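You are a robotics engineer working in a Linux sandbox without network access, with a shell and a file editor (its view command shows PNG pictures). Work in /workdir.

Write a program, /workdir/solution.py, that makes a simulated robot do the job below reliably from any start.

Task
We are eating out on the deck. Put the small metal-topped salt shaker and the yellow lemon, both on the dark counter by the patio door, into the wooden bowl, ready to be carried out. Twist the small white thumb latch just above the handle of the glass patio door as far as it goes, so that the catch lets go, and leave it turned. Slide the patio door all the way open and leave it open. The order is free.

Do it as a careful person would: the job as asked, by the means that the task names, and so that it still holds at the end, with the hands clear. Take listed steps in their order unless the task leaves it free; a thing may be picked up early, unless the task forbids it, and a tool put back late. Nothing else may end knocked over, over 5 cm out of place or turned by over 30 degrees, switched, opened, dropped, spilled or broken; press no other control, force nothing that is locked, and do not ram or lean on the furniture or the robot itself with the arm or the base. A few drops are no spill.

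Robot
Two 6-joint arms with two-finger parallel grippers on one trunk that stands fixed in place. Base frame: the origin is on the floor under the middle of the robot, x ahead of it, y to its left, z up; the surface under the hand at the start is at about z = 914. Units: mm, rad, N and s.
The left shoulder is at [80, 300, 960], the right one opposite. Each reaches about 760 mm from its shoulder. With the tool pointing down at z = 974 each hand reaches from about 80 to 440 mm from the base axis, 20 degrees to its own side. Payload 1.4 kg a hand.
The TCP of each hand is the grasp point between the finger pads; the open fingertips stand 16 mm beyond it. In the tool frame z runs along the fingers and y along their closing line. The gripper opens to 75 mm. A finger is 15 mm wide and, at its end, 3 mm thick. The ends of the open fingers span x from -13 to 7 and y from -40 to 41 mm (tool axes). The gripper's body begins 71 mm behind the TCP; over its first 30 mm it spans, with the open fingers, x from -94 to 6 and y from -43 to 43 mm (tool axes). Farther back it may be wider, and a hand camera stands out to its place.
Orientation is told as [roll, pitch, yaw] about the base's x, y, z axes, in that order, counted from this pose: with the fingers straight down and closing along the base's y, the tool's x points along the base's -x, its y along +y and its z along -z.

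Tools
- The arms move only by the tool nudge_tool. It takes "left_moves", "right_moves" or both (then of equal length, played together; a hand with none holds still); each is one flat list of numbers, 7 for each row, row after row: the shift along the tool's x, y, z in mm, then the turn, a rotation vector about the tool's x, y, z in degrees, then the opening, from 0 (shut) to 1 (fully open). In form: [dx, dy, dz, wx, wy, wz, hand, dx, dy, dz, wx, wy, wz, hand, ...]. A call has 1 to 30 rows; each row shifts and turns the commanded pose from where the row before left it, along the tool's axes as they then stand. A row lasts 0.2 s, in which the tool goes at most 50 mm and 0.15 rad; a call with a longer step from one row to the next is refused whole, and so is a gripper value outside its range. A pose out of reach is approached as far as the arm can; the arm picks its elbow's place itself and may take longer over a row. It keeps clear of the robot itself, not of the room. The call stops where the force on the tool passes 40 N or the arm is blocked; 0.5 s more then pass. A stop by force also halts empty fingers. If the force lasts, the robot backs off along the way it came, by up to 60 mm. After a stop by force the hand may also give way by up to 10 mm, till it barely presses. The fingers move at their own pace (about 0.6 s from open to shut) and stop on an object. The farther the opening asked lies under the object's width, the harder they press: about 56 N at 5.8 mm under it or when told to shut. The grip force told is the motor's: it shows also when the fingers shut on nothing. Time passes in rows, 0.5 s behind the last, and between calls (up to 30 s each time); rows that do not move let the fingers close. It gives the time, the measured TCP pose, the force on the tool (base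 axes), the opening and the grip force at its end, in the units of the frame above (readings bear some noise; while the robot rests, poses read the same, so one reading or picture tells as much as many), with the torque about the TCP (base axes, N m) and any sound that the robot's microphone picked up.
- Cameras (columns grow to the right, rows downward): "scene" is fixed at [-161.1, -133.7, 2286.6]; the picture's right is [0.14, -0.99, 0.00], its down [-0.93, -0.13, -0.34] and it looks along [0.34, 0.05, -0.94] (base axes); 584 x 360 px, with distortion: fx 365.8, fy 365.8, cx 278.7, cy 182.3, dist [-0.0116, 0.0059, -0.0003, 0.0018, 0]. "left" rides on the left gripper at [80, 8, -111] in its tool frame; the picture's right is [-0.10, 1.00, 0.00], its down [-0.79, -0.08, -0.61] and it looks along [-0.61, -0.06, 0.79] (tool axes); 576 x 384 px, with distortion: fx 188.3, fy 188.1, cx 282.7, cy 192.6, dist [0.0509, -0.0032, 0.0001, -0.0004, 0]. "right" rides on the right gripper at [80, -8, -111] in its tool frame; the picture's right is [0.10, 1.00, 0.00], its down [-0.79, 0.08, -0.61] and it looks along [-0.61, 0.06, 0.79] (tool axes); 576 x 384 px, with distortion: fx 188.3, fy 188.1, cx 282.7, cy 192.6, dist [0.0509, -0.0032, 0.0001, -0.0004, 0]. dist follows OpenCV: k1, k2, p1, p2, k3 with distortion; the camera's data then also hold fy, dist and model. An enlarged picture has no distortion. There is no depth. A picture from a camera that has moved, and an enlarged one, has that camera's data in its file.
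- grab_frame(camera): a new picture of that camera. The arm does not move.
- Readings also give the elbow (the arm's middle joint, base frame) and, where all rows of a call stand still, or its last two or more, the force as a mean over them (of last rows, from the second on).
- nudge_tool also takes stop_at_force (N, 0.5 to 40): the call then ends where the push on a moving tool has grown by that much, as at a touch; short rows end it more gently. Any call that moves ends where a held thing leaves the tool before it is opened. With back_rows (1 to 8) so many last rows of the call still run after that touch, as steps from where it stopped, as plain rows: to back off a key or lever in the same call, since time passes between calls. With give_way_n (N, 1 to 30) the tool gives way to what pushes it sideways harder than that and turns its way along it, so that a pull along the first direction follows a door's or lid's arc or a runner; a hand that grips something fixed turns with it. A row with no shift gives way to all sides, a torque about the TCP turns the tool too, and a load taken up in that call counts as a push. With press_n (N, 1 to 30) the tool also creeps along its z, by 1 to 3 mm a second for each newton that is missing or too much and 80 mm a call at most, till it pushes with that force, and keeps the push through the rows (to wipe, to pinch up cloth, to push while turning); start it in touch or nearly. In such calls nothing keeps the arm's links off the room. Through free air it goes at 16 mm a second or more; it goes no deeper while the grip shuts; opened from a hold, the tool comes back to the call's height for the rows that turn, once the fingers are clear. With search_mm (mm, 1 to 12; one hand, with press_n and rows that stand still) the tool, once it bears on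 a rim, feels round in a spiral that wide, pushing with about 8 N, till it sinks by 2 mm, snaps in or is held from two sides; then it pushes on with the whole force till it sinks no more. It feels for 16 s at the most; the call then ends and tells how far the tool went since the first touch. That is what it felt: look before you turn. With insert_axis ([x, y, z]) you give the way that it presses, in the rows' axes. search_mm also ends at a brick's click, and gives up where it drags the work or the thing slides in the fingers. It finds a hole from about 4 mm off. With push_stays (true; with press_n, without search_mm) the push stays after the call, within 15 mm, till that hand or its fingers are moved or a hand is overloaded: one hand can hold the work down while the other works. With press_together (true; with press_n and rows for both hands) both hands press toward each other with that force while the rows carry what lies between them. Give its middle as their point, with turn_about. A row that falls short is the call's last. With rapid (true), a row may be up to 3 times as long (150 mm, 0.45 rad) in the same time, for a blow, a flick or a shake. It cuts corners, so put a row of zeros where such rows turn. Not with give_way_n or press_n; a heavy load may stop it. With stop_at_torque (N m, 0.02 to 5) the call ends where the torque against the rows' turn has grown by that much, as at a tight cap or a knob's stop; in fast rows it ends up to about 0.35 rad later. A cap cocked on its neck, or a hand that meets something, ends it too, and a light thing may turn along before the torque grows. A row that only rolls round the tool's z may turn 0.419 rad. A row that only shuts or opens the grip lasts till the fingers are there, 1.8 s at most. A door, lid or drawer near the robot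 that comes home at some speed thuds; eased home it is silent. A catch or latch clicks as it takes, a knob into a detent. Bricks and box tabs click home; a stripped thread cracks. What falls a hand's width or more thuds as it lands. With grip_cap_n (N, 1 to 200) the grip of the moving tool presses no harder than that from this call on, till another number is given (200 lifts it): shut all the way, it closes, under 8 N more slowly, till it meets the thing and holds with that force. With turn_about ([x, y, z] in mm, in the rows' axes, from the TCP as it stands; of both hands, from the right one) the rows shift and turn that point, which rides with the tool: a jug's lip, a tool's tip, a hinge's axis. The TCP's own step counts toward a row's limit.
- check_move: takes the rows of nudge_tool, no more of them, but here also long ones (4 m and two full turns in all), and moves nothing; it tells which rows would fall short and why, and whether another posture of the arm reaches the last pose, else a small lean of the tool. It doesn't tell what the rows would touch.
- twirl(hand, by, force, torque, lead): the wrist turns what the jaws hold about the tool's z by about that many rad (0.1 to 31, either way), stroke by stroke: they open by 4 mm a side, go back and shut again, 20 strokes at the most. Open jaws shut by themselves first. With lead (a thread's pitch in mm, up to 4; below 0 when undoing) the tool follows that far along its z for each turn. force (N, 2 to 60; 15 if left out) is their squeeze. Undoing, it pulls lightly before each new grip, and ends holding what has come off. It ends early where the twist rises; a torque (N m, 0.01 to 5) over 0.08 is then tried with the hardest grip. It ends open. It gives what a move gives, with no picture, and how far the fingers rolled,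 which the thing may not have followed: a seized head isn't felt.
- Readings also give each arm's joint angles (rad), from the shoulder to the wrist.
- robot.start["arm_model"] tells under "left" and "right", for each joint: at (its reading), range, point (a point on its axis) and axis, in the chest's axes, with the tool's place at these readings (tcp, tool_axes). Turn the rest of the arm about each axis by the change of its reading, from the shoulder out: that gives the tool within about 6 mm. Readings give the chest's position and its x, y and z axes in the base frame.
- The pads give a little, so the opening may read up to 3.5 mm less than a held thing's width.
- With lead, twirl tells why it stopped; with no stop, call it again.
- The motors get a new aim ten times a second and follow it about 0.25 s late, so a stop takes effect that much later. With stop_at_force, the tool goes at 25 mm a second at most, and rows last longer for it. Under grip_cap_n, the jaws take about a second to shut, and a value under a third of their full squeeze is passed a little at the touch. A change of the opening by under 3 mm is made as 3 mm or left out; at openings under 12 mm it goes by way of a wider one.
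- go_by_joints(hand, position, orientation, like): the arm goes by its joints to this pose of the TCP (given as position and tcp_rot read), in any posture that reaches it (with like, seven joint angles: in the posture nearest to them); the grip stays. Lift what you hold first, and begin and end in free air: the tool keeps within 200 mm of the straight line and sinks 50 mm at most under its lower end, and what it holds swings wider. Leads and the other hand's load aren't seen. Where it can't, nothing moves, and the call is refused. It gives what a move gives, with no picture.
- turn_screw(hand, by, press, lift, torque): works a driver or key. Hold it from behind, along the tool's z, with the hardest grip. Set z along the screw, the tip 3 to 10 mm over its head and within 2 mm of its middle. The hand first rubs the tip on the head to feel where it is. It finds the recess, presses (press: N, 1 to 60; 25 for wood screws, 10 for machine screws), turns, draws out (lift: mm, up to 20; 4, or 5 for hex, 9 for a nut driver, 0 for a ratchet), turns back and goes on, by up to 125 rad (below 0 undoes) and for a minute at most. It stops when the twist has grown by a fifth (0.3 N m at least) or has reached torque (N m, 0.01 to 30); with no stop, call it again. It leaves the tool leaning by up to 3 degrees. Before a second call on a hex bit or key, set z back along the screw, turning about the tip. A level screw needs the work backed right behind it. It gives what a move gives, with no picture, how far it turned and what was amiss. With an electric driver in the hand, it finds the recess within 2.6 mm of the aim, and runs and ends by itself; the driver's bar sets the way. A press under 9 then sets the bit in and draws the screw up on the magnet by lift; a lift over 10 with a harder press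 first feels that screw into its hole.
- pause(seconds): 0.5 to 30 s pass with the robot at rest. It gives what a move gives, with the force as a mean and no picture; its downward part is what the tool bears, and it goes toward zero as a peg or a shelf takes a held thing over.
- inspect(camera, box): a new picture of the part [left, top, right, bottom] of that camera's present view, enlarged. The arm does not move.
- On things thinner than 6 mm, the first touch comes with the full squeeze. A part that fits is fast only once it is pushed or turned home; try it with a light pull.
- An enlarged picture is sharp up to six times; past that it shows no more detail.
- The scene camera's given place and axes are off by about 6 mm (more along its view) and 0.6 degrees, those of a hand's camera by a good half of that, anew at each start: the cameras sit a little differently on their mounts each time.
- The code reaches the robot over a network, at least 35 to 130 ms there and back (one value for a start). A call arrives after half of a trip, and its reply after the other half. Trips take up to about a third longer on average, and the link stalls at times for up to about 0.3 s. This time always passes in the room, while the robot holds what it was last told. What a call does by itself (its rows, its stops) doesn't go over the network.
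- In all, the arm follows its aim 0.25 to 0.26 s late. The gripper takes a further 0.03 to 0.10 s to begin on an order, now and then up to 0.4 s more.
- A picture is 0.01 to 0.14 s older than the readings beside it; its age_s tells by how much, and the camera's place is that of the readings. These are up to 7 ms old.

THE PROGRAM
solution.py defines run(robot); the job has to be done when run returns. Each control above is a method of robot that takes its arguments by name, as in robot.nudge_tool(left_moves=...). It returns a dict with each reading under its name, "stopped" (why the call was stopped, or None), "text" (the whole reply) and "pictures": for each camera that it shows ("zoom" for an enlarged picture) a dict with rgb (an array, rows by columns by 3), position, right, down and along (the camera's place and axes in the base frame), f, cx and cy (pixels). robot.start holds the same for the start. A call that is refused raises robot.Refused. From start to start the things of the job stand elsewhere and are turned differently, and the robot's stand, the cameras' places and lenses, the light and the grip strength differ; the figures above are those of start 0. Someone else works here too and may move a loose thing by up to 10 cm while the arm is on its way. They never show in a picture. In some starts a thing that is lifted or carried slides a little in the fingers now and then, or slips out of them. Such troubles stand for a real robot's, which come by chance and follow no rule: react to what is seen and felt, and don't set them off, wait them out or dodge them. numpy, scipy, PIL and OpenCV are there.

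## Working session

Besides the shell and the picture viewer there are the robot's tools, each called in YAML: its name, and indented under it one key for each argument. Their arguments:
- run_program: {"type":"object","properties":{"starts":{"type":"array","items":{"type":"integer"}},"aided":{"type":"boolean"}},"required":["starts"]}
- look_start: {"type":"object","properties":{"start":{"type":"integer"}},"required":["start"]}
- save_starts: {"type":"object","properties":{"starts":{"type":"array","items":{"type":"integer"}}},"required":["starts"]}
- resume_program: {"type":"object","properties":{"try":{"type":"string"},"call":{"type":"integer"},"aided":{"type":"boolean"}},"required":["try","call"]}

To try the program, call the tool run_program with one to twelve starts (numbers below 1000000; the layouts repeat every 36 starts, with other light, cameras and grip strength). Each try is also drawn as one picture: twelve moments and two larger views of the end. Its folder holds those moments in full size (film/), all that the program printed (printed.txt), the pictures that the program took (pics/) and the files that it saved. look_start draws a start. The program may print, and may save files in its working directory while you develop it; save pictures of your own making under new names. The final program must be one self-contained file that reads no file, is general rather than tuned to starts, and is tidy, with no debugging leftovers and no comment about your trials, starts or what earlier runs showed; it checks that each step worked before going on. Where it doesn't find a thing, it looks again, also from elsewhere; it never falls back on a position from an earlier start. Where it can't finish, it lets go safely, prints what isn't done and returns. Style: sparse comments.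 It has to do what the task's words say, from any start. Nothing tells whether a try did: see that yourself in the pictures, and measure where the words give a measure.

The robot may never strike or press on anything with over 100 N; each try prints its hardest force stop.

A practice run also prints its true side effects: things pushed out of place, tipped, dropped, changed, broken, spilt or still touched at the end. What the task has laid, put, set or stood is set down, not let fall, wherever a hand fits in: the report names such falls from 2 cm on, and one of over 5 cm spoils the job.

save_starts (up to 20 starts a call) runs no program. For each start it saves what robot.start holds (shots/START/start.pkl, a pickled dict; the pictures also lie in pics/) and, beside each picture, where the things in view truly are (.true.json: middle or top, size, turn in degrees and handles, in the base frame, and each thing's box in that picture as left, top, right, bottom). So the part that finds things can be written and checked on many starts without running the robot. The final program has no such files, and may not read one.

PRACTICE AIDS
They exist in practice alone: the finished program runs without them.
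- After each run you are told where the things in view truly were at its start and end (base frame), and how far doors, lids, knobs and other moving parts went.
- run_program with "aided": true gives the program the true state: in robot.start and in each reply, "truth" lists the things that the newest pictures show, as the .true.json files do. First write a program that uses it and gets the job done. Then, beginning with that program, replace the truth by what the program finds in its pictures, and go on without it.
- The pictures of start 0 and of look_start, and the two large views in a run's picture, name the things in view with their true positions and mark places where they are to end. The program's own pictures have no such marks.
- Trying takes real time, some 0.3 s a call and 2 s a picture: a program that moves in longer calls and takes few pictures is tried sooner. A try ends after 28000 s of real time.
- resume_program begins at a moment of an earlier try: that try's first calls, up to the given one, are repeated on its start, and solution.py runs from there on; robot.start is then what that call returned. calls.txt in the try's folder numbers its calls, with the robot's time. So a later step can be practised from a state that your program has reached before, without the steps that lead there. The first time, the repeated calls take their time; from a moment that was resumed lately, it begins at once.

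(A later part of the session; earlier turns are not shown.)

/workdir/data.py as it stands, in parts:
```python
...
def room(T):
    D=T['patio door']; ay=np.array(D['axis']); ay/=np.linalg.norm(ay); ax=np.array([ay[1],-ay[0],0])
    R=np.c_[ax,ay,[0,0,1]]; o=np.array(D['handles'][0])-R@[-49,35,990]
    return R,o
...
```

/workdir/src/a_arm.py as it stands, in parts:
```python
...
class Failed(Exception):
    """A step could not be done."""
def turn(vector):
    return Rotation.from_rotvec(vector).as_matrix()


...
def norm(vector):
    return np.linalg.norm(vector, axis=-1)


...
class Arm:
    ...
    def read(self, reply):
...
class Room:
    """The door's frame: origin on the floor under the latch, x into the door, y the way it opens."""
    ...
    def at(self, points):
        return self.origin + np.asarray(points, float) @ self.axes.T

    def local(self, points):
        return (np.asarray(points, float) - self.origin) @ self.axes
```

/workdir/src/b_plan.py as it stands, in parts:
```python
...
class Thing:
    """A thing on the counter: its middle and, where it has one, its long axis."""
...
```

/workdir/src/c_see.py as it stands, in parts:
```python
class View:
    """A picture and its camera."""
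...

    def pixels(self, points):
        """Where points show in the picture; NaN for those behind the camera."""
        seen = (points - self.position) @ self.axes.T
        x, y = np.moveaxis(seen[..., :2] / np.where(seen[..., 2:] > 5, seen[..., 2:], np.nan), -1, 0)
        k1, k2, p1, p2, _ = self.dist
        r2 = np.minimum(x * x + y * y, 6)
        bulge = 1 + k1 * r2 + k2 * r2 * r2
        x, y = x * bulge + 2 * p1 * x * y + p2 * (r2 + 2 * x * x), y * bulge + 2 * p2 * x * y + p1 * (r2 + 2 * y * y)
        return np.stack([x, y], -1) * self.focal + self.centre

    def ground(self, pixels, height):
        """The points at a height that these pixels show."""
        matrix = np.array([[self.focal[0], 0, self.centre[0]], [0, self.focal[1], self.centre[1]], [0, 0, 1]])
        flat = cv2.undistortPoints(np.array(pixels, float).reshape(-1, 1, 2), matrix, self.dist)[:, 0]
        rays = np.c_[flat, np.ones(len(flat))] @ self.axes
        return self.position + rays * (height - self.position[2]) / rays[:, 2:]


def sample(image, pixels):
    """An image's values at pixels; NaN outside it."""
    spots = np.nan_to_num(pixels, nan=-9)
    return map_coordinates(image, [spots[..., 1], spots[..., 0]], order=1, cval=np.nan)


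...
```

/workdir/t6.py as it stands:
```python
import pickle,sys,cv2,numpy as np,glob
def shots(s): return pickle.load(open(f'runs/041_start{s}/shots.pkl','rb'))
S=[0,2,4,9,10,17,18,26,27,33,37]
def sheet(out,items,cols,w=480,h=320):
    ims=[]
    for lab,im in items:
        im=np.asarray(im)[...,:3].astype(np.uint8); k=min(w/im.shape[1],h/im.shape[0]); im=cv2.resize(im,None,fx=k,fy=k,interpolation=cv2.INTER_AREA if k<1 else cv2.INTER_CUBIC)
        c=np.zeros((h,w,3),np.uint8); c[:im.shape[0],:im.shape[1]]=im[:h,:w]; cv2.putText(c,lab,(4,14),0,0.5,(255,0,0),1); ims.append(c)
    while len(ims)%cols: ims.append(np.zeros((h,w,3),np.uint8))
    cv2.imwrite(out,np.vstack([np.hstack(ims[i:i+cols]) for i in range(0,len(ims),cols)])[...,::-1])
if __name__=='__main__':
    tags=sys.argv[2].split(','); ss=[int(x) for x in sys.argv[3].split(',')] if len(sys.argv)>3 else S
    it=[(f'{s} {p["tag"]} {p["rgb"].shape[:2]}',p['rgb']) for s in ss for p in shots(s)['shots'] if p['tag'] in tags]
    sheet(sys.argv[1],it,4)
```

View /workdir/v/a.png

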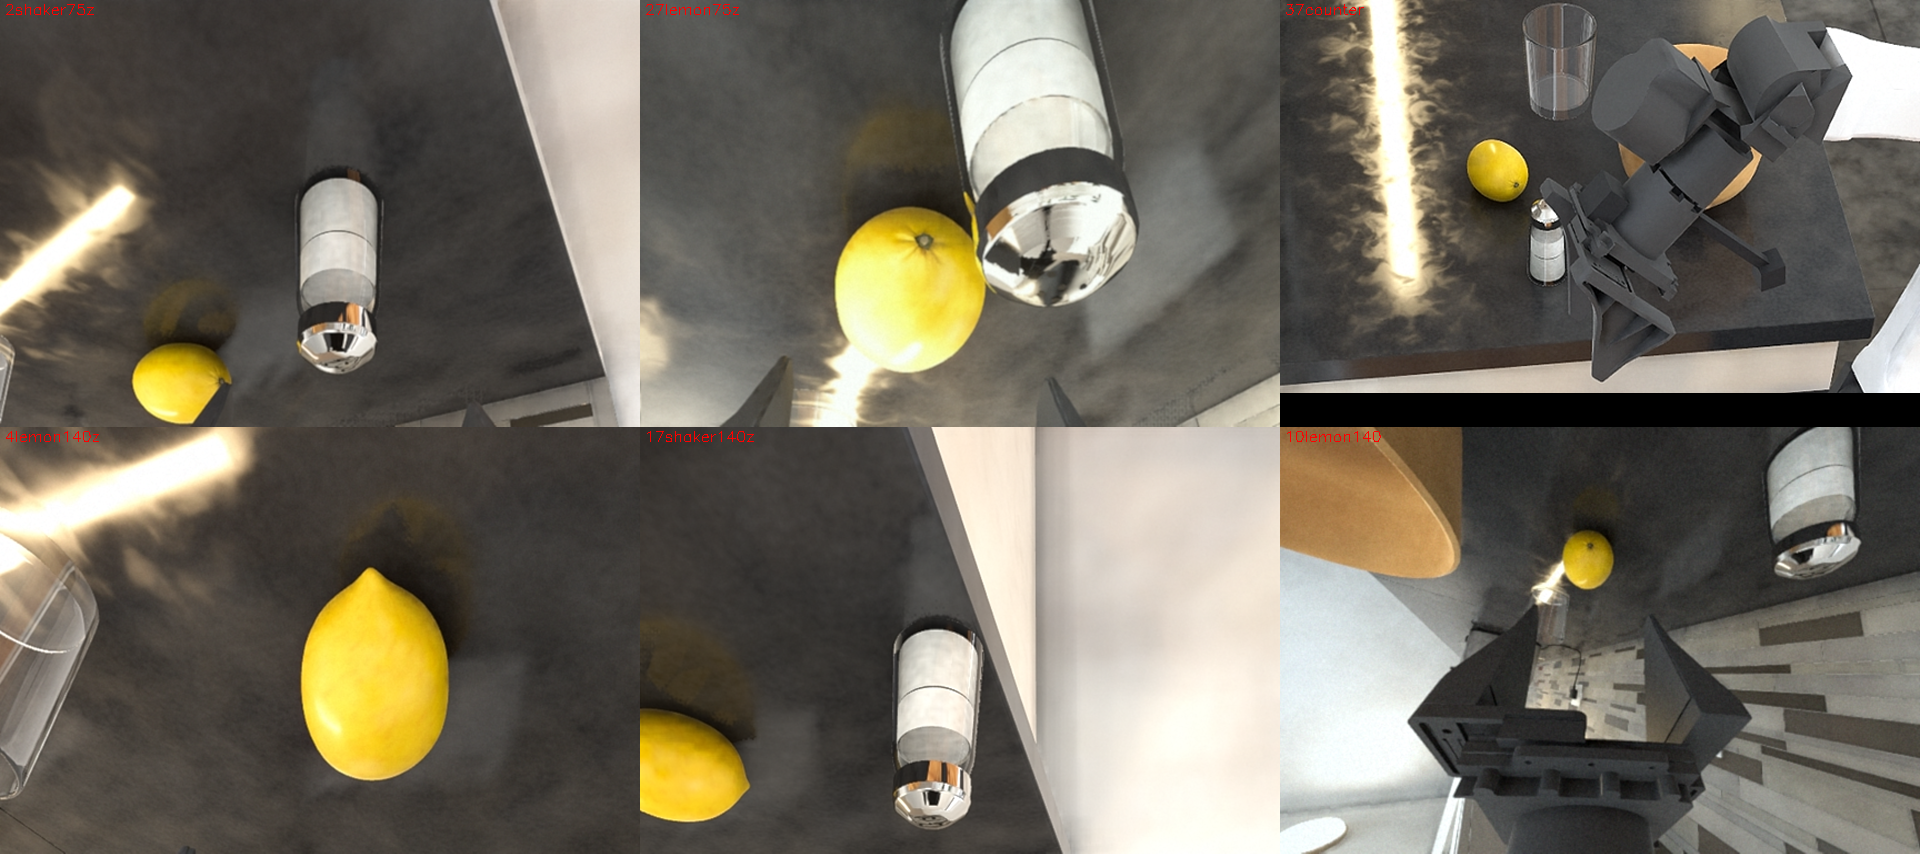

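```bash
cd /workdir; cat > t7.py <<'E'
from t6 import *
def get(s,t): return [p for p in shots(s)['shots'] if p['tag']==t][0]
def tint(rgb,kind):
    r,g,b=np.moveaxis(rgb.astype(np.float32),-1,0)
    if kind=='lemon': return np.clip(((g-b)-0.9*np.maximum(r-g,0)-12)/(0.35*r+25),0,1)
    if kind=='bowl': return np.clip(((r-b)-2.5*np.maximum((g-b)-1.7*(r-g)-5,0)-12)/(0.3*r+20),0,1)
    return np.clip((np.minimum(g,b)-1.0*np.maximum(r-b-20,0))/200,0,1)
it=[]
for s,t in [(27,'counter'),(37,'counter'),(2,'lemon75'),(17,'shaker140'),(18,'lemon140'),(0,'bowl')]:
    p=get(s,t); it.append((f'{s}{t}',p['rgb']))
    for k in('lemon','bowl','shaker'): it.append((k,np.repeat(tint(p['rgb'],k)[...,None]*255,3,-1)))
sheet('v/a.png',it,4,420,280)
E
python3 t7.py
```

```text
(no output)
```

View /workdir/v/a.png

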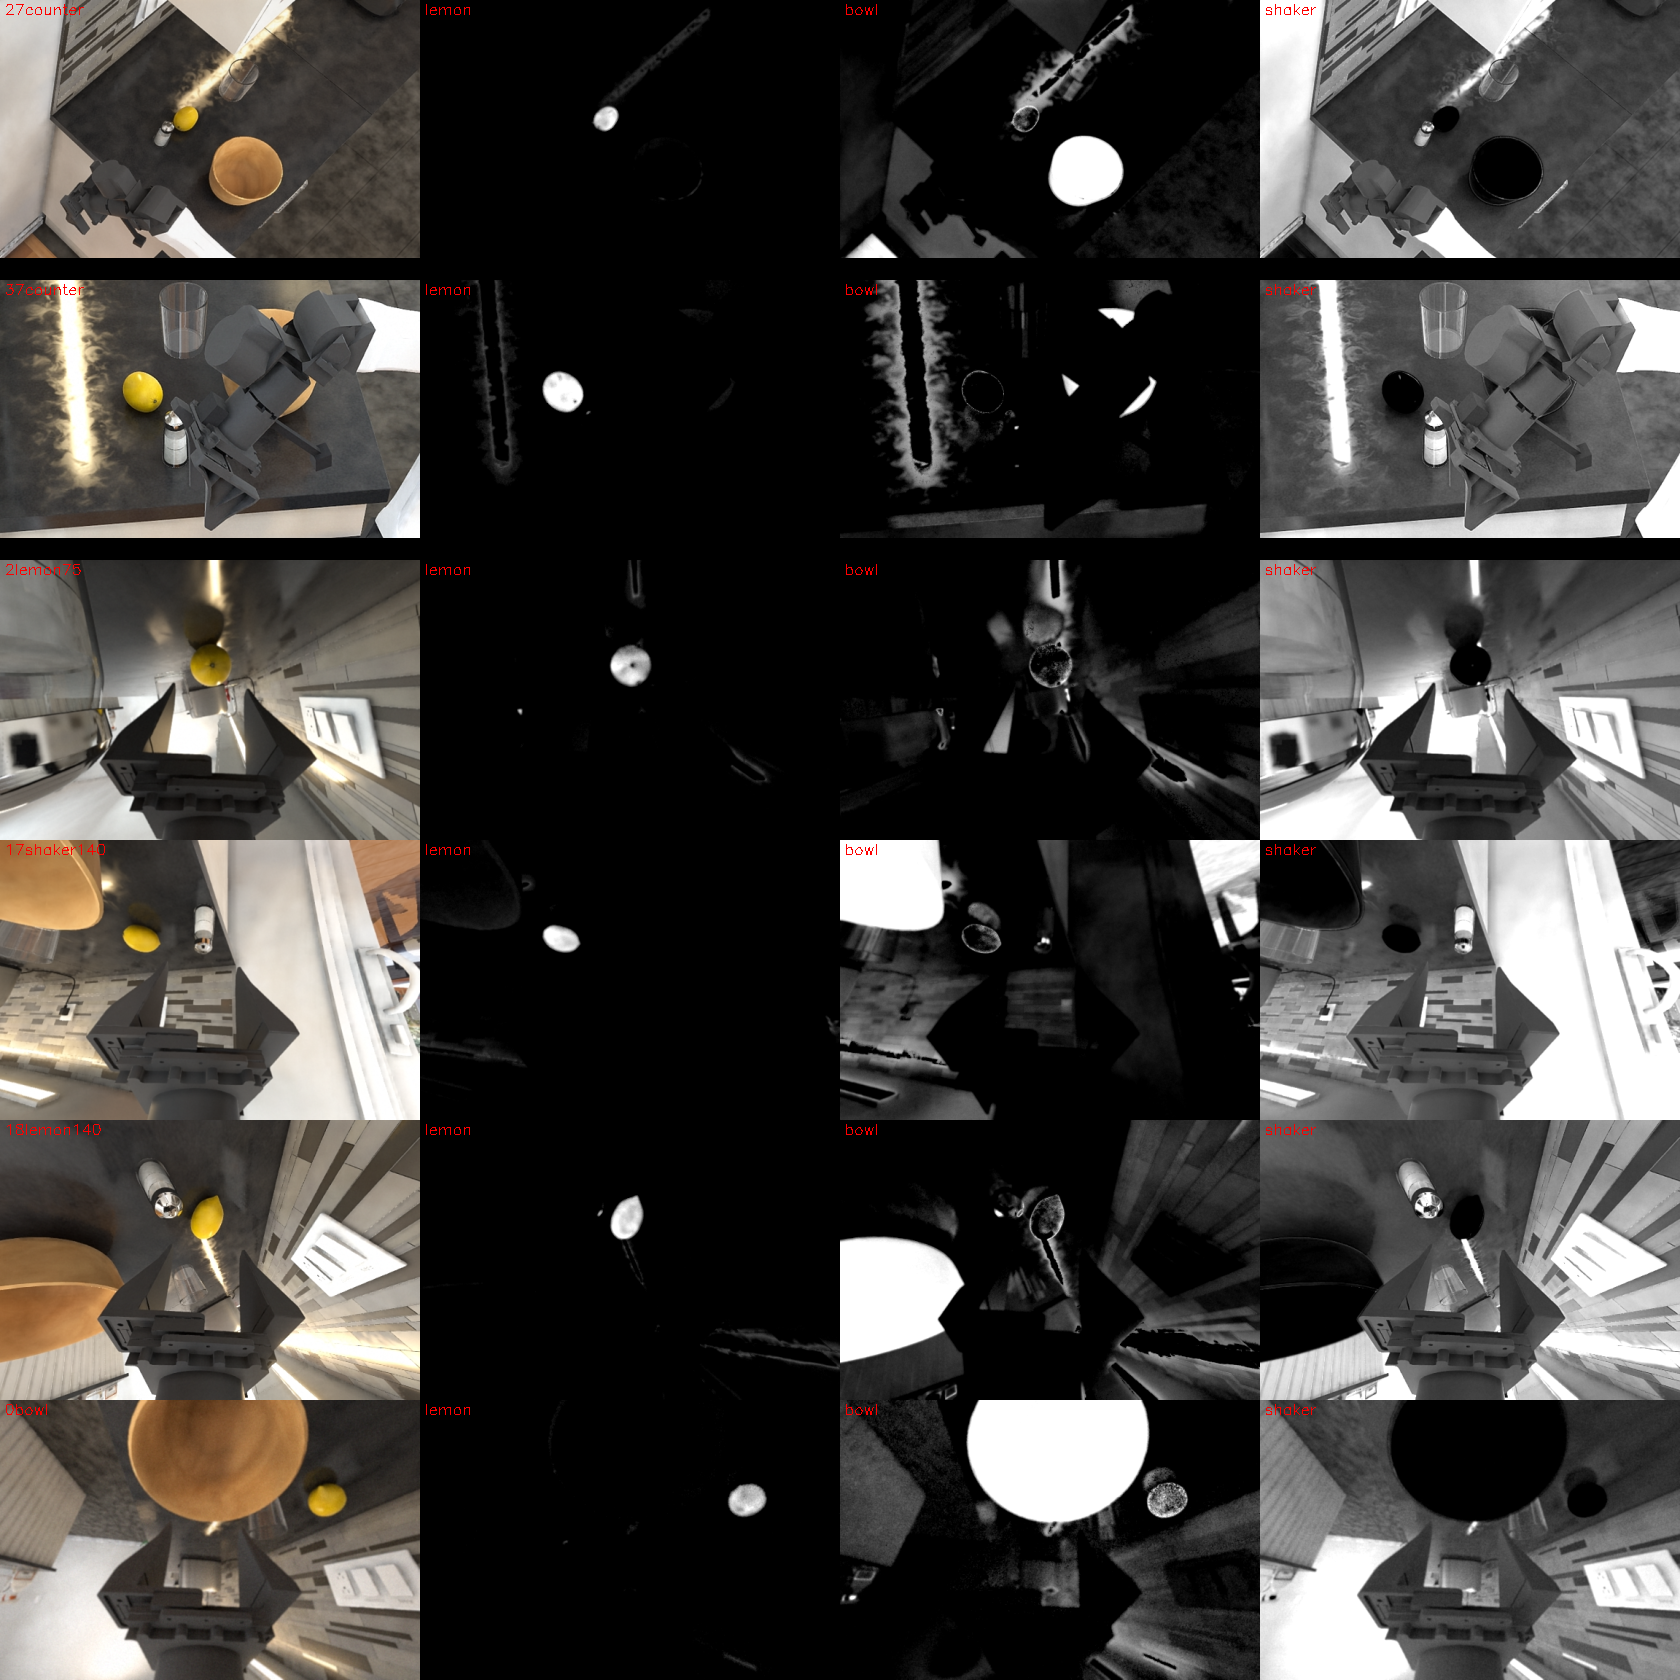

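```bash
cd /workdir; cat > src/c2_things.py <<'E'


# Outlines as rings: place along the axis, radius. Of the shaker, the salt and the cap show.
RINGS = {'lemon': [(39.5 * np.sin(a), 29 * np.cos(a)**0.85) for a in np.linspace(-1.45, 1.45, 13)],
         'shaker': [(-37, 18.5), (11, 17), (32, 17), (38, 13.5), (44, 6)],
         'bowl': [(-55, 45), (-42, 60), (-20, 70), (20, 81), (55, 87)]}
BLOB = {'lemon': (0, 31), 'shaker': (-8, 20), 'bowl': (20, 80)}


def tint(rgb, kind):
    """How well each pixel's colour fits a kind of thing, from 0 to 1."""
    r, g, b = np.moveaxis(rgb, -1, 0)
    if kind == 'lemon':
        fit = (g - b - 0.9 * np.maximum(r - g, 0) - 12) / (0.35 * r + 25)
    elif kind == 'bowl':
        fit = (0.8 * r - b - 2.5 * np.maximum(g - b - 1.7 * (r - g) - 5, 0) - 5) / (0.2 * r + 12)
    else:
        fit = (np.minimum(g, b) - np.maximum(r - b - 20, 0)) / 200
    return np.clip(fit, 0, 1)


def outline(view, thing, count=72):
    """Points of a thing on its outline in a picture, their pixels and the outline's outward normals."""
    angles = np.linspace(0, 2 * np.pi, 32, endpoint=False)
    ring = np.c_[np.cos(angles), np.sin(angles)] @ np.linalg.svd(thing.axis[None])[2][1:]
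    points = np.concatenate([thing.middle + at * thing.axis + radius * ring for at, radius in RINGS[thing.kind]])
    points = points[(points - view.position) @ view.axes[2] > 20]
    if len(points) < 50:
        raise Failed('it is behind the camera')
    hull = cv2.convexHull(view.pixels(points, bent=False).astype(np.float32), returnPoints=False)[:, 0]
    points = points[np.r_[hull, hull[0]]]
    rays = (points - view.position) / norm(points - view.position)[:, None]
    walked = np.r_[0, np.cumsum(norm(np.diff(rays, axis=0)))]
    points = np.stack([np.interp(np.arange(count) * walked[-1] / count, walked, part) for part in points.T], -1)
    pixels = view.pixels(points)
    along = np.roll(pixels, -1, 0) - np.roll(pixels, 1, 0)
    return points, pixels, along[:, ::-1] * [1, -1] / norm(along)[:, None]


def fit_thing(view, image, thing, loose):
    """Draw a thing's outline onto the edges in a picture; its height may change by about `loose`."""
    height = thing.middle[2]
    for reach in np.array([1, 1, 0.6, 0.4, 0.25, 0.15, 0.15]) * (0.5 * BLOB[thing.kind][1] + 4):
        points, pixels, normals = outline(view, thing)
        scale = view.focal[0] / norm(thing.middle - view.position)
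        edge = max(1.2, 1.2 * scale)
        offsets = np.linspace(-1, 1, 25) * max(reach * scale, 1.5)
        inside, outside = [sample(image, pixels[:, None] + (offsets + way)[:, None] * normals[:, None]) for way in (-edge, edge)]
        steps = np.nan_to_num((inside - outside) / (0.3 + 0.7 * inside))
        weights = np.maximum(steps * (1 - 0.3 * (offsets / offsets[-1])**2), 1e-3)
        weights = np.maximum(weights - 0.8 * weights.max(1, keepdims=True), 0)
        shifts, trust = weights @ offsets / weights.sum(1), np.clip(steps.max(1) / 0.3 - 0.3, 0, 1)
        motions = [X, Y, Z, np.cross(Z, points - thing.middle) / 40]
        slopes = np.nan_to_num(np.stack([((view.pixels(points + way) - pixels) * normals).sum(-1) for way in motions], -1))
        stay, weights = np.diag([0.02, 0.02, 2 / loose, 0.1 if thing.axis[2] < 0.5 else 99]) * scale, trust
        for _ in range(3):
            change = np.linalg.lstsq(np.vstack([slopes * weights[:, None], stay]),
                                     np.r_[shifts * weights, stay @ [0, 0, height - thing.middle[2], 0]], rcond=None)[0]
            weights = trust / np.sqrt(1 + ((slopes @ change - shifts) / (0.4 * offsets[-1]))**2)
        thing = Thing(thing.kind, thing.middle + change[:3], turn(change[3] / 40 * Z) @ thing.axis)
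    shown = np.isfinite(inside[:, 12] + outside[:, 12])
    return thing, np.clip(steps[:, 9:16].max(1) / 0.5, 0, 1).sum() / max(shown.sum(), 36)


def spot(view, room, expected, within, loose=1.0):
    """The best match for a thing on the counter, so far from where it is expected; and how good it is, from 0 to 1."""
    kind, image = expected.kind, tint(view.rgb, expected.kind)
    lift, radius = BLOB[kind]
    size = radius * view.focal[0] / norm(expected.middle - view.position)
    blobs = cv2.blur(image, (int(1.4 * size) | 1,) * 2) - cv2.blur(image, (int(4 * size) | 1,) * 2)
    blobs = cv2.GaussianBlur(blobs, (0, 0), min(0.3 * size, 8))
    rows, columns = np.nonzero((blobs == cv2.dilate(blobs, np.ones((9, 9)))) & (blobs > 0.05))
    fits = [(expected, 0.0)]
    if not len(rows):
        return fits[0]
    middles = view.ground(np.c_[columns, rows], expected.middle[2] + lift * expected.axis[2]) - lift * expected.axis[2] * Z
    x, y, _ = room.local(middles).T
    near = (norm(middles - expected.middle) < within) & (x > -680) & (x < -20) & (y < -340) & (y > -950)
    middles = list(middles[near][np.argsort(-blobs[rows, columns][near])[:6]]) + [expected.middle]
    turns = [0] if expected.axis[2] > 0.5 else [0, np.pi / 2] if kind == 'lemon' else np.arange(8) * np.pi / 4
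    for middle in middles:
        for angle in turns:
            axis = turn(angle * Z) @ expected.axis
            with contextlib.suppress(Failed):
                fits.append(fit_thing(view, image, Thing(kind, middle - lift * axis * [1, 1, 0], axis), loose))
    return max(fits, key=lambda fit: fit[1] * (abs(fit[0].middle[2] - expected.middle[2]) < 45))
E
python3 - <<'E'
import re
s=open('/workdir/src/c_see.py').read()
s=s.replace("def pixels(self, points):","def pixels(self, points, bent=True):").replace("k1, k2, p1, p2, _ = self.dist\n","k1, k2, p1, p2, _ = self.dist * bent\n")
open('/workdir/src/c_see.py','w').write(s)
E
cat > lib.py <<'E'
import glob
exec(''.join(open(f'/workdir/src/{n}.py').read() for n in ['a_arm','b_plan','c_see','c2_things']))
np.set_printoptions(suppress=True, precision=1, linewidth=200)
NAMES={'lemon':'lemon','shaker':'salt shaker','bowl':'wooden bowl'}
def true_thing(T,k):
    t=T[NAMES[k]]; a=np.radians(t['yaw'])
    return Thing(k,t['centre'],[np.cos(a),np.sin(a),0] if k=='lemon' else Z)
def draw(im,view,th,col,k=1):
    try: _,u,n=outline(view,th)
    except Failed: return
    for p in u:
        if np.isfinite(p).all() and abs(p).max()<5000: cv2.circle(im,(int((p[0]+.5)*k),int((p[1]+.5)*k)),1,col,-1)
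E
cat > t8.py <<'E'
from lib import *
from t6 import shots,sheet,S
import time
it=[]
for s in S:
    d=shots(s); room=Room(*d['room'])
    for p in d['shots']:
        if p['tag'] in('counter','scene'):
            v=View(p); im=p['rgb'].copy(); out=f'{s} {p["tag"]}'
            t0=time.time()
            for k,z in(('lemon',942.5),('shaker',958),('bowl',969.5)):
                th,sc=spot(v,room,Thing(k,room.at([-330,-580,z]),X if k=='lemon' else Z),500)
                tt=true_thing(p['truth'],k); draw(im,v,th,(255,0,0))
                out+=f' | {k} {sc:.2f} {th.middle-tt.middle}'+(f' {np.degrees(np.arcsin(np.cross(tt.axis,th.axis)[2])):.0f}' if k=='lemon' else '')
            print(out,f'{time.time()-t0:.2f}s')
            if p['tag']=='counter': it.append((str(s),im))
sheet('v/a.png',it,4)
E
python3 t8.py
```

```text
0 scene | lemon 1.00 [-1.   5.1  0.8] -2 | shaker 0.89 [-3.2  4.7 -0.1] | bowl 1.00 [0.1 5.8 1.3] 0.12s
0 counter | lemon 0.99 [-1.3  4.6  0.5] -4 | shaker 0.86 [-3.4  3.4 -0.1] | bowl 1.00 [0.2 4.6 1.2] 0.15s
2 scene | lemon 1.00 [-0.1  3.5  0.5] -16 | shaker 0.99 [ 0.6  0.4 -0.2] | bowl 0.93 [5.8 1.3 1. ] 0.16s
2 counter | lemon 1.00 [-0.3  3.1  0.3] -7 | shaker 0.88 [ 0.5 -1.4 -0.1] | bowl 0.97 [2.3 0.2 1.3] 0.15s
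4 scene | lemon 1.00 [-1.1 -1.5  0.8] -5 | shaker 0.96 [-3.  -0.6 -0. ] | bowl 0.91 [-5.1  0.4  1.5] 0.16s
4 counter | lemon 0.99 [-1.9 -2.1  0.6] -3 | shaker 0.92 [-3.  -2.3 -0.1] | bowl 0.97 [-3.5 -0.1  1.6] 0.14s
9 scene | lemon 1.00 [2.3 5.5 0.9] -2 | shaker 0.98 [-1.2  4.2  0.1] | bowl 0.99 [0.8 4.6 1.3] 0.16s
9 counter | lemon 0.98 [1.1 5.2 0.7] -5 | shaker 0.90 [-2.1  3.6 -0. ] | bowl 1.00 [0.2 3.3 1.4] 0.16s
10 scene | lemon 1.00 [-6.6 -2.4  0.8] 3 | shaker 0.89 [-6.9 -4.1  0. ] | bowl 0.73 [-8.1 -6.8  1.5] 0.12s
10 counter | lemon 1.00 [-6.2 -3.4  0.5] 6 | shaker 0.85 [-6.3 -5.   0. ] | bowl 0.81 [-6.3 -6.5  1.8] 0.14s
17 scene | lemon 1.00 [15.2 -6.2  1.1] -5 | shaker 0.98 [15. -1. -0.] | bowl 0.76 [12.  -3.8  1.2] 0.14s
17 counter | lemon 0.99 [16.4 -7.2  0.7] -4 | shaker 0.92 [16.3 -2.4 -0.1] | bowl 0.55 [13.9 -5.3  1.1] 0.18s
18 scene | lemon 1.00 [0.7 1.7 0.5] -2 | shaker 0.90 [3.2 3.2 0.1] | bowl 0.81 [-0.9  1.9  1.7] 0.13s
18 counter | lemon 1.00 [1.2 0.7 0.4] -4 | shaker 0.86 [ 3.7  2.4 -0. ] | bowl 0.95 [1.2 2.  1.9] 0.12s
26 scene | lemon 1.00 [-10.4 -13.6   1. ] -1 | shaker 0.97 [ -7.  -11.2  -0. ] | bowl 0.96 [-7.  -9.   1.7] 0.21s
26 counter | lemon 0.99 [ -9.7 -14.3   0.7] -1 | shaker 0.87 [ -7.6 -13.4  -0. ] | bowl 0.77 [ -8.1 -10.9   1.4] 0.16s
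27 scene | lemon 1.00 [-16.8  42.5   0.3] -2 | shaker 0.94 [-16.   37.1  -0. ] | bowl 0.99 [-11.1  35.9   1.2] 0.14s
27 counter | lemon 0.90 [-17.2  43.2   0.3] -3 | shaker 0.88 [-16.5  37.1  -0.1] | bowl 1.00 [-11.1  34.8   0.7] 0.15s
33 scene | lemon 1.00 [11.6 -8.2  0.6] 17 | shaker 0.49 [-173.8   27.3    0. ] | bowl 0.99 [ 6.4 -6.8  1.6] 0.11s
33 counter | lemon 1.00 [11.  -8.8  0.4] -11 | shaker 0.48 [ 7.9 -5.4 -0. ] | bowl 0.95 [ 7.8 -6.4  1.6] 0.12s
37 scene | lemon 1.00 [ -6.5 -60.3   0.6] -15 | shaker 0.99 [ -5.4 -51.7  -0.4] | bowl 0.15 [ -97.6 -298.7   -0.5] 0.14s
37 counter | lemon 1.00 [ -7.9 -54.1   0.4] 7 | shaker 0.74 [ -6.5 -49.4  -0. ] | bowl 0.28 [-18.8 -62.9  -0.2] 0.16s
```

```bash
cd /workdir; cat > t9.py <<'E'
from lib import *
from t6 import shots,sheet,S
import time
it=[]
for s in S:
    d=shots(s); room=Room(*d['room'])
    for p in d['shots']:
        if p['tag'] in('shaker140','shaker75','lemon140','lemon75','bowl'):
            v=View(p); im=cv2.resize(p['rgb'],None,fx=2,fy=2); out=f'{s:2d} {p["tag"]:9s}'
            for k in('lemon','shaker','bowl'):
                tt=true_thing(p['truth'],k)
                u=v.pixels(tt.middle)
                if not np.isfinite(u).all(): out+=' | '+' '*36; continue
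                th,sc=spot(v,room,tt,130,loose=40)
                draw(im,v,th,(255,0,0),2)
                out+=f' | {k[0]} {sc:.2f} {str(np.round(th.middle-tt.middle).astype(int)):15s} d{norm(th.middle-v.position):.0f} {norm(th.middle-v.position)/norm(tt.middle-v.position):.2f}'+(f' {np.degrees(np.arcsin(np.cross(tt.axis,th.axis)[2])):3.0f}' if k=='lemon' else '')
            print(out)
            if s in(2,17,27,33) : it.append((f'{s}{p["tag"]}',im[:500,130:950]))
sheet('v/a.png',it,4,492,300)
E
python3 t9.py
```

```text
 0 shaker140 | l 1.00 [-3 11  7]      d408 0.97  -3 | s 0.74 [-1  1 -1]      d278 1.00 | b 0.72 [ 6 -6  4]      d313 1.00
 0 shaker75  | l 0.86 [3 8 4]         d361 0.98  -3 | s 0.71 [ 6 -2 -8]      d227 1.04 | b 0.58 [  8 -15   1]   d283 1.03
 0 lemon140  | l 1.00 [-3  4  7]      d268 0.97  -4 | s 0.56 [ 7 -1 -3]      d191 1.04 |                                     
 0 lemon75   | l 1.00 [0 1 5]         d210 0.99  -4 | s 0.52 [-5 -4  6]      d132 0.94 |                                     
 0 bowl      | l 1.00 [-9  9  4]      d401 0.97  -3 | s 0.10 [-23 -90   0]   d321 0.99 | b 0.98 [2 3 7]         d214 0.97
 2 shaker140 | l 1.00 [ 0 -1  8]      d414 0.99  -3 | s 0.79 [ 5 -7 -6]      d289 1.04 | b 0.44 [  3 -17   2]   d271 1.03
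 2 shaker75  | l 0.99 [ 3 -8  3]      d371 1.02  10 | s 0.74 [ 0 -2 -1]      d221 1.01 | b 0.00 [0 0 0]         d226 1.00
 2 lemon140  | l 1.00 [ 2 -2 10]      d273 1.00  11 | s 0.57 [ 1 -2 -8]      d128 1.04 | b 0.78 [-22 -18  13]   d358 1.08
 2 lemon75   | l 0.99 [ 1 -2  9]      d214 1.00  14 | s 0.46 [-5 -7  3]      d78 1.08 | b 0.00 [0 0 0]         d311 1.00
 2 bowl      | l 1.00 [ 3 -1 -8]      d469 1.01 -25 | s 0.70 [-8  1 -5]      d352 0.99 | b 0.98 [-3  1  7]      d213 0.97
 4 shaker140 | l 1.00 [-11  24   5]   d395 0.94  -8 | s 0.81 [-3 12 -1]      d272 0.98 | b 0.64 [ 1  6 -1]      d302 0.99
 4 shaker75  | l 0.99 [-6 21  4]      d350 0.94  -9 | s 0.79 [ 3  9 -7]      d224 1.01 | b 0.47 [1 6 1]         d264 0.98
 4 lemon140  | l 0.98 [-5 15  9]      d256 0.94  -6 | s 0.20 [ 98  79 -11]   d320 1.46 | b 0.00 [0 0 0]         d192 1.00
 4 lemon75   | l 0.98 [-2 14  8]      d203 0.94  -5 | s 0.00 [0 0 0]         d181 1.00 |                                     
 4 bowl      | l 1.00 [-1 18 11]      d386 0.96  -4 | s 0.20 [  37 -131  -39] d395 1.21 | b 1.00 [ 8 17 10]      d205 0.93
 9 shaker140 | l 0.77 [ -5 -17  38]   d338 0.96 -15 | s 0.83 [  3 -31  16]   d288 1.03 | b 0.56 [-6 15 38]      d220 0.86
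 9 shaker75  | l 0.70 [  38 -114  -31] d409 1.39  85 | s 0.80 [ -1 -25  16]   d225 1.02 | b 0.05 [  70 -165  -36] d352 1.64
 9 lemon75   | l 0.80 [-10 -19  16]   d201 0.96  -5 | s 0.20 [ 18 -32  18]   d221 1.05 |                                     
 9 bowl      | l 1.00 [-15 -33  26]   d401 0.98  -2 | s 0.14 [ -7 -57  41]   d463 0.96 | b 0.76 [-18 -24  23]   d213 0.97
10 shaker140 | l 1.00 [-3 -5 -3]      d363 1.01   3 | s 0.84 [ 1 -5  2]      d280 1.00 | b 0.19 [ -6 -42 -28]   d334 1.17
10 shaker75  | l 1.00 [-4 -8 -5]      d316 1.03   4 | s 0.78 [ 6 -9 -9]      d233 1.06 | b 0.00 [0 0 0]         d253 1.00
10 lemon140  | l 1.00 [-2 -7  3]      d268 1.01   2 | s 0.70 [  6 -10  -3]   d216 1.04 | b 0.59 [-2 -1  0]      d207 1.01
10 lemon75   | l 1.00 [-4 -7  3]      d209 1.02  -2 | s 0.50 [ 6 -8 -4]      d173 1.05 | b 0.47 [18 57  6]      d127 0.76
10 bowl      | l 0.89 [ 22 -29  -7]   d406 1.09  18 | s 0.78 [ -3 -11   9]   d362 0.98 | b 1.00 [-3 -3  8]      d218 0.97
17 shaker140 | l 1.00 [16 -6 18]      d383 1.02  22 | s 0.87 [ 8 -2 15]      d276 0.99 | b 0.52 [-13   6  21]   d209 0.90
17 shaker75  | l 1.00 [13 -5 17]      d327 1.02  24 | s 0.86 [ 4  0 14]      d214 0.98 | b 0.39 [-27  17  18]   d163 0.83
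17 lemon140  | l 1.00 [10  2 16]      d272 0.99   3 | s 0.23 [ -2 -41   8]   d251 0.87 | b 0.67 [6 5 7]         d157 0.95
17 lemon75   | l 1.00 [ 7  2 13]      d219 0.98   2 | s 0.33 [-31  24 -21]   d293 1.13 | b 0.60 [ 8 -7  4]      d131 0.94
17 bowl      | l 1.00 [ 66   2 -13]   d470 1.15  56 | s 0.59 [ 25  -2 -10]   d380 1.05 | b 0.94 [ 7 -9 11]      d214 0.97
18 shaker140 | l 0.90 [  4 -16   6]   d378 1.03   9 | s 0.87 [ 5 -9  4]      d282 1.02 | b 0.72 [ 2  5 14]      d244 0.95
18 shaker75  | l 0.86 [ 13 -31  -1]   d342 1.09  37 | s 0.82 [ 4 -7  4]      d223 1.02 | b 0.61 [ 2 11 14]      d196 0.92
18 lemon140  | l 0.96 [ -6 -11  11]   d274 1.00   8 | s 0.34 [ -2 -21  21]   d196 0.97 | b 0.74 [ -2 -10   7]   d297 1.01
18 lemon75   | l 0.95 [ -6 -10  10]   d214 1.00   8 | s 0.72 [ -3 -13  -1]   d151 1.05 | b 0.89 [ -6 -13   6]   d279 1.03
18 bowl      | l 1.00 [  3 -16   3]   d408 1.02  22 | s 0.78 [ 10 -13  -7]   d337 1.05 | b 1.00 [-1 -5 11]      d213 0.97
26 shaker140 | l 0.97 [-4 -5 17]      d350 0.98  10 | s 0.77 [  2 -12   2]   d284 1.02 | b 0.14 [0 4 1]         d326 0.99
26 shaker75  | l 0.95 [-3 -9 13]      d304 1.00 -10 | s 0.75 [  1 -10   3]   d223 1.02 | b 0.00 [0 0 0]         d298 1.00
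26 lemon75   | l 0.95 [ -6 -13  11]   d185 0.99  18 | s 0.58 [  1 -11  -4]   d197 1.00 |                                     
26 bowl      | l 0.96 [-12 -15   6]   d338 0.99  20 | s 0.00 [0 0 0]         d348 1.00 | b 0.94 [-8 -5 18]      d211 0.95
27 shaker140 | l 0.99 [ 3 -9 16]      d341 0.99  -2 | s 0.74 [  0 -11  10]   d278 1.00 | b 0.75 [ 3 -4 25]      d276 0.95
27 shaker75  | l 0.97 [  3 -12  12]   d292 1.01  11 | s 0.74 [ -2 -11   9]   d221 1.00 | b 0.64 [ -1 -22  15]   d258 1.03
27 lemon140  | l 0.97 [-5 -9 13]      d265 0.98  -2 | s 0.75 [ -7 -11   8]   d205 0.98 | b 0.81 [ -4 -16  18]   d257 1.00
27 lemon75   | l 0.94 [-6 -8 13]      d205 0.98   1 | s 0.66 [ -5 -13  -4]   d152 1.05 | b 0.64 [-10 -21  15]   d229 1.05
27 bowl      | l 1.00 [-3 -5  8]      d368 0.99  -8 | s 0.59 [-3 -6 -3]      d337 1.00 | b 0.96 [-8 -5 21]      d208 0.93
33 shaker140 | l 0.86 [ 21 -27  -3]   d457 1.07  32 | s 0.92 [4 0 5]         d277 0.99 | b 0.36 [ 9 48 31]      d279 0.83
33 shaker75  | l 0.79 [ 37 -61 -20]   d450 1.19  25 | s 0.90 [1 0 4]         d218 0.99 | b 0.00 [0 0 0]         d304 1.00
33 lemon140  | l 1.00 [2 6 6]         d266 0.97   0 | s 0.47 [-22 -21 -18]   d160 1.26 | b 0.97 [-13 -27   0]   d411 1.07
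33 lemon75   | l 0.99 [-1  0  5]      d214 0.99   1 | s 0.33 [ 90 -93  13]   d113 1.28 | b 0.81 [-21 -28   3]   d392 1.09
33 bowl      | l 0.94 [-9  6 19]      d416 0.96  20 | s 0.00 [0 0 0]         d353 1.00 | b 0.99 [-2 -1 13]      d208 0.95
37 shaker140 | l 0.99 [  4 -12   4]   d394 1.02  30 | s 0.74 [-11  -9   3]   d277 0.99 | b 0.95 [  0 -15  24]   d307 0.99
37 shaker75  | l 0.85 [  4 -11   4]   d341 1.02  26 | s 0.73 [-11  -8   2]   d218 0.99 | b 0.96 [  0 -18  21]   d269 1.02
37 lemon140  | l 1.00 [-12  -3   4]   d266 0.98  -1 | s 0.24 [ -9  -7 -18]   d211 1.07 | b 0.70 [-10  -8  20]   d213 0.97
37 lemon75   | l 1.00 [-11  -1   3]   d208 0.97  -2 | s 0.13 [  86 -118    3] d224 1.57 | b 0.63 [ -9 -13  14]   d185 1.03
37 bowl      | l 1.00 [-10   6 -14]   d354 1.00  -8 | s 0.16 [-93 -47   2]   d231 0.80 | b 0.90 [-18   0  12]   d208 0.94
```

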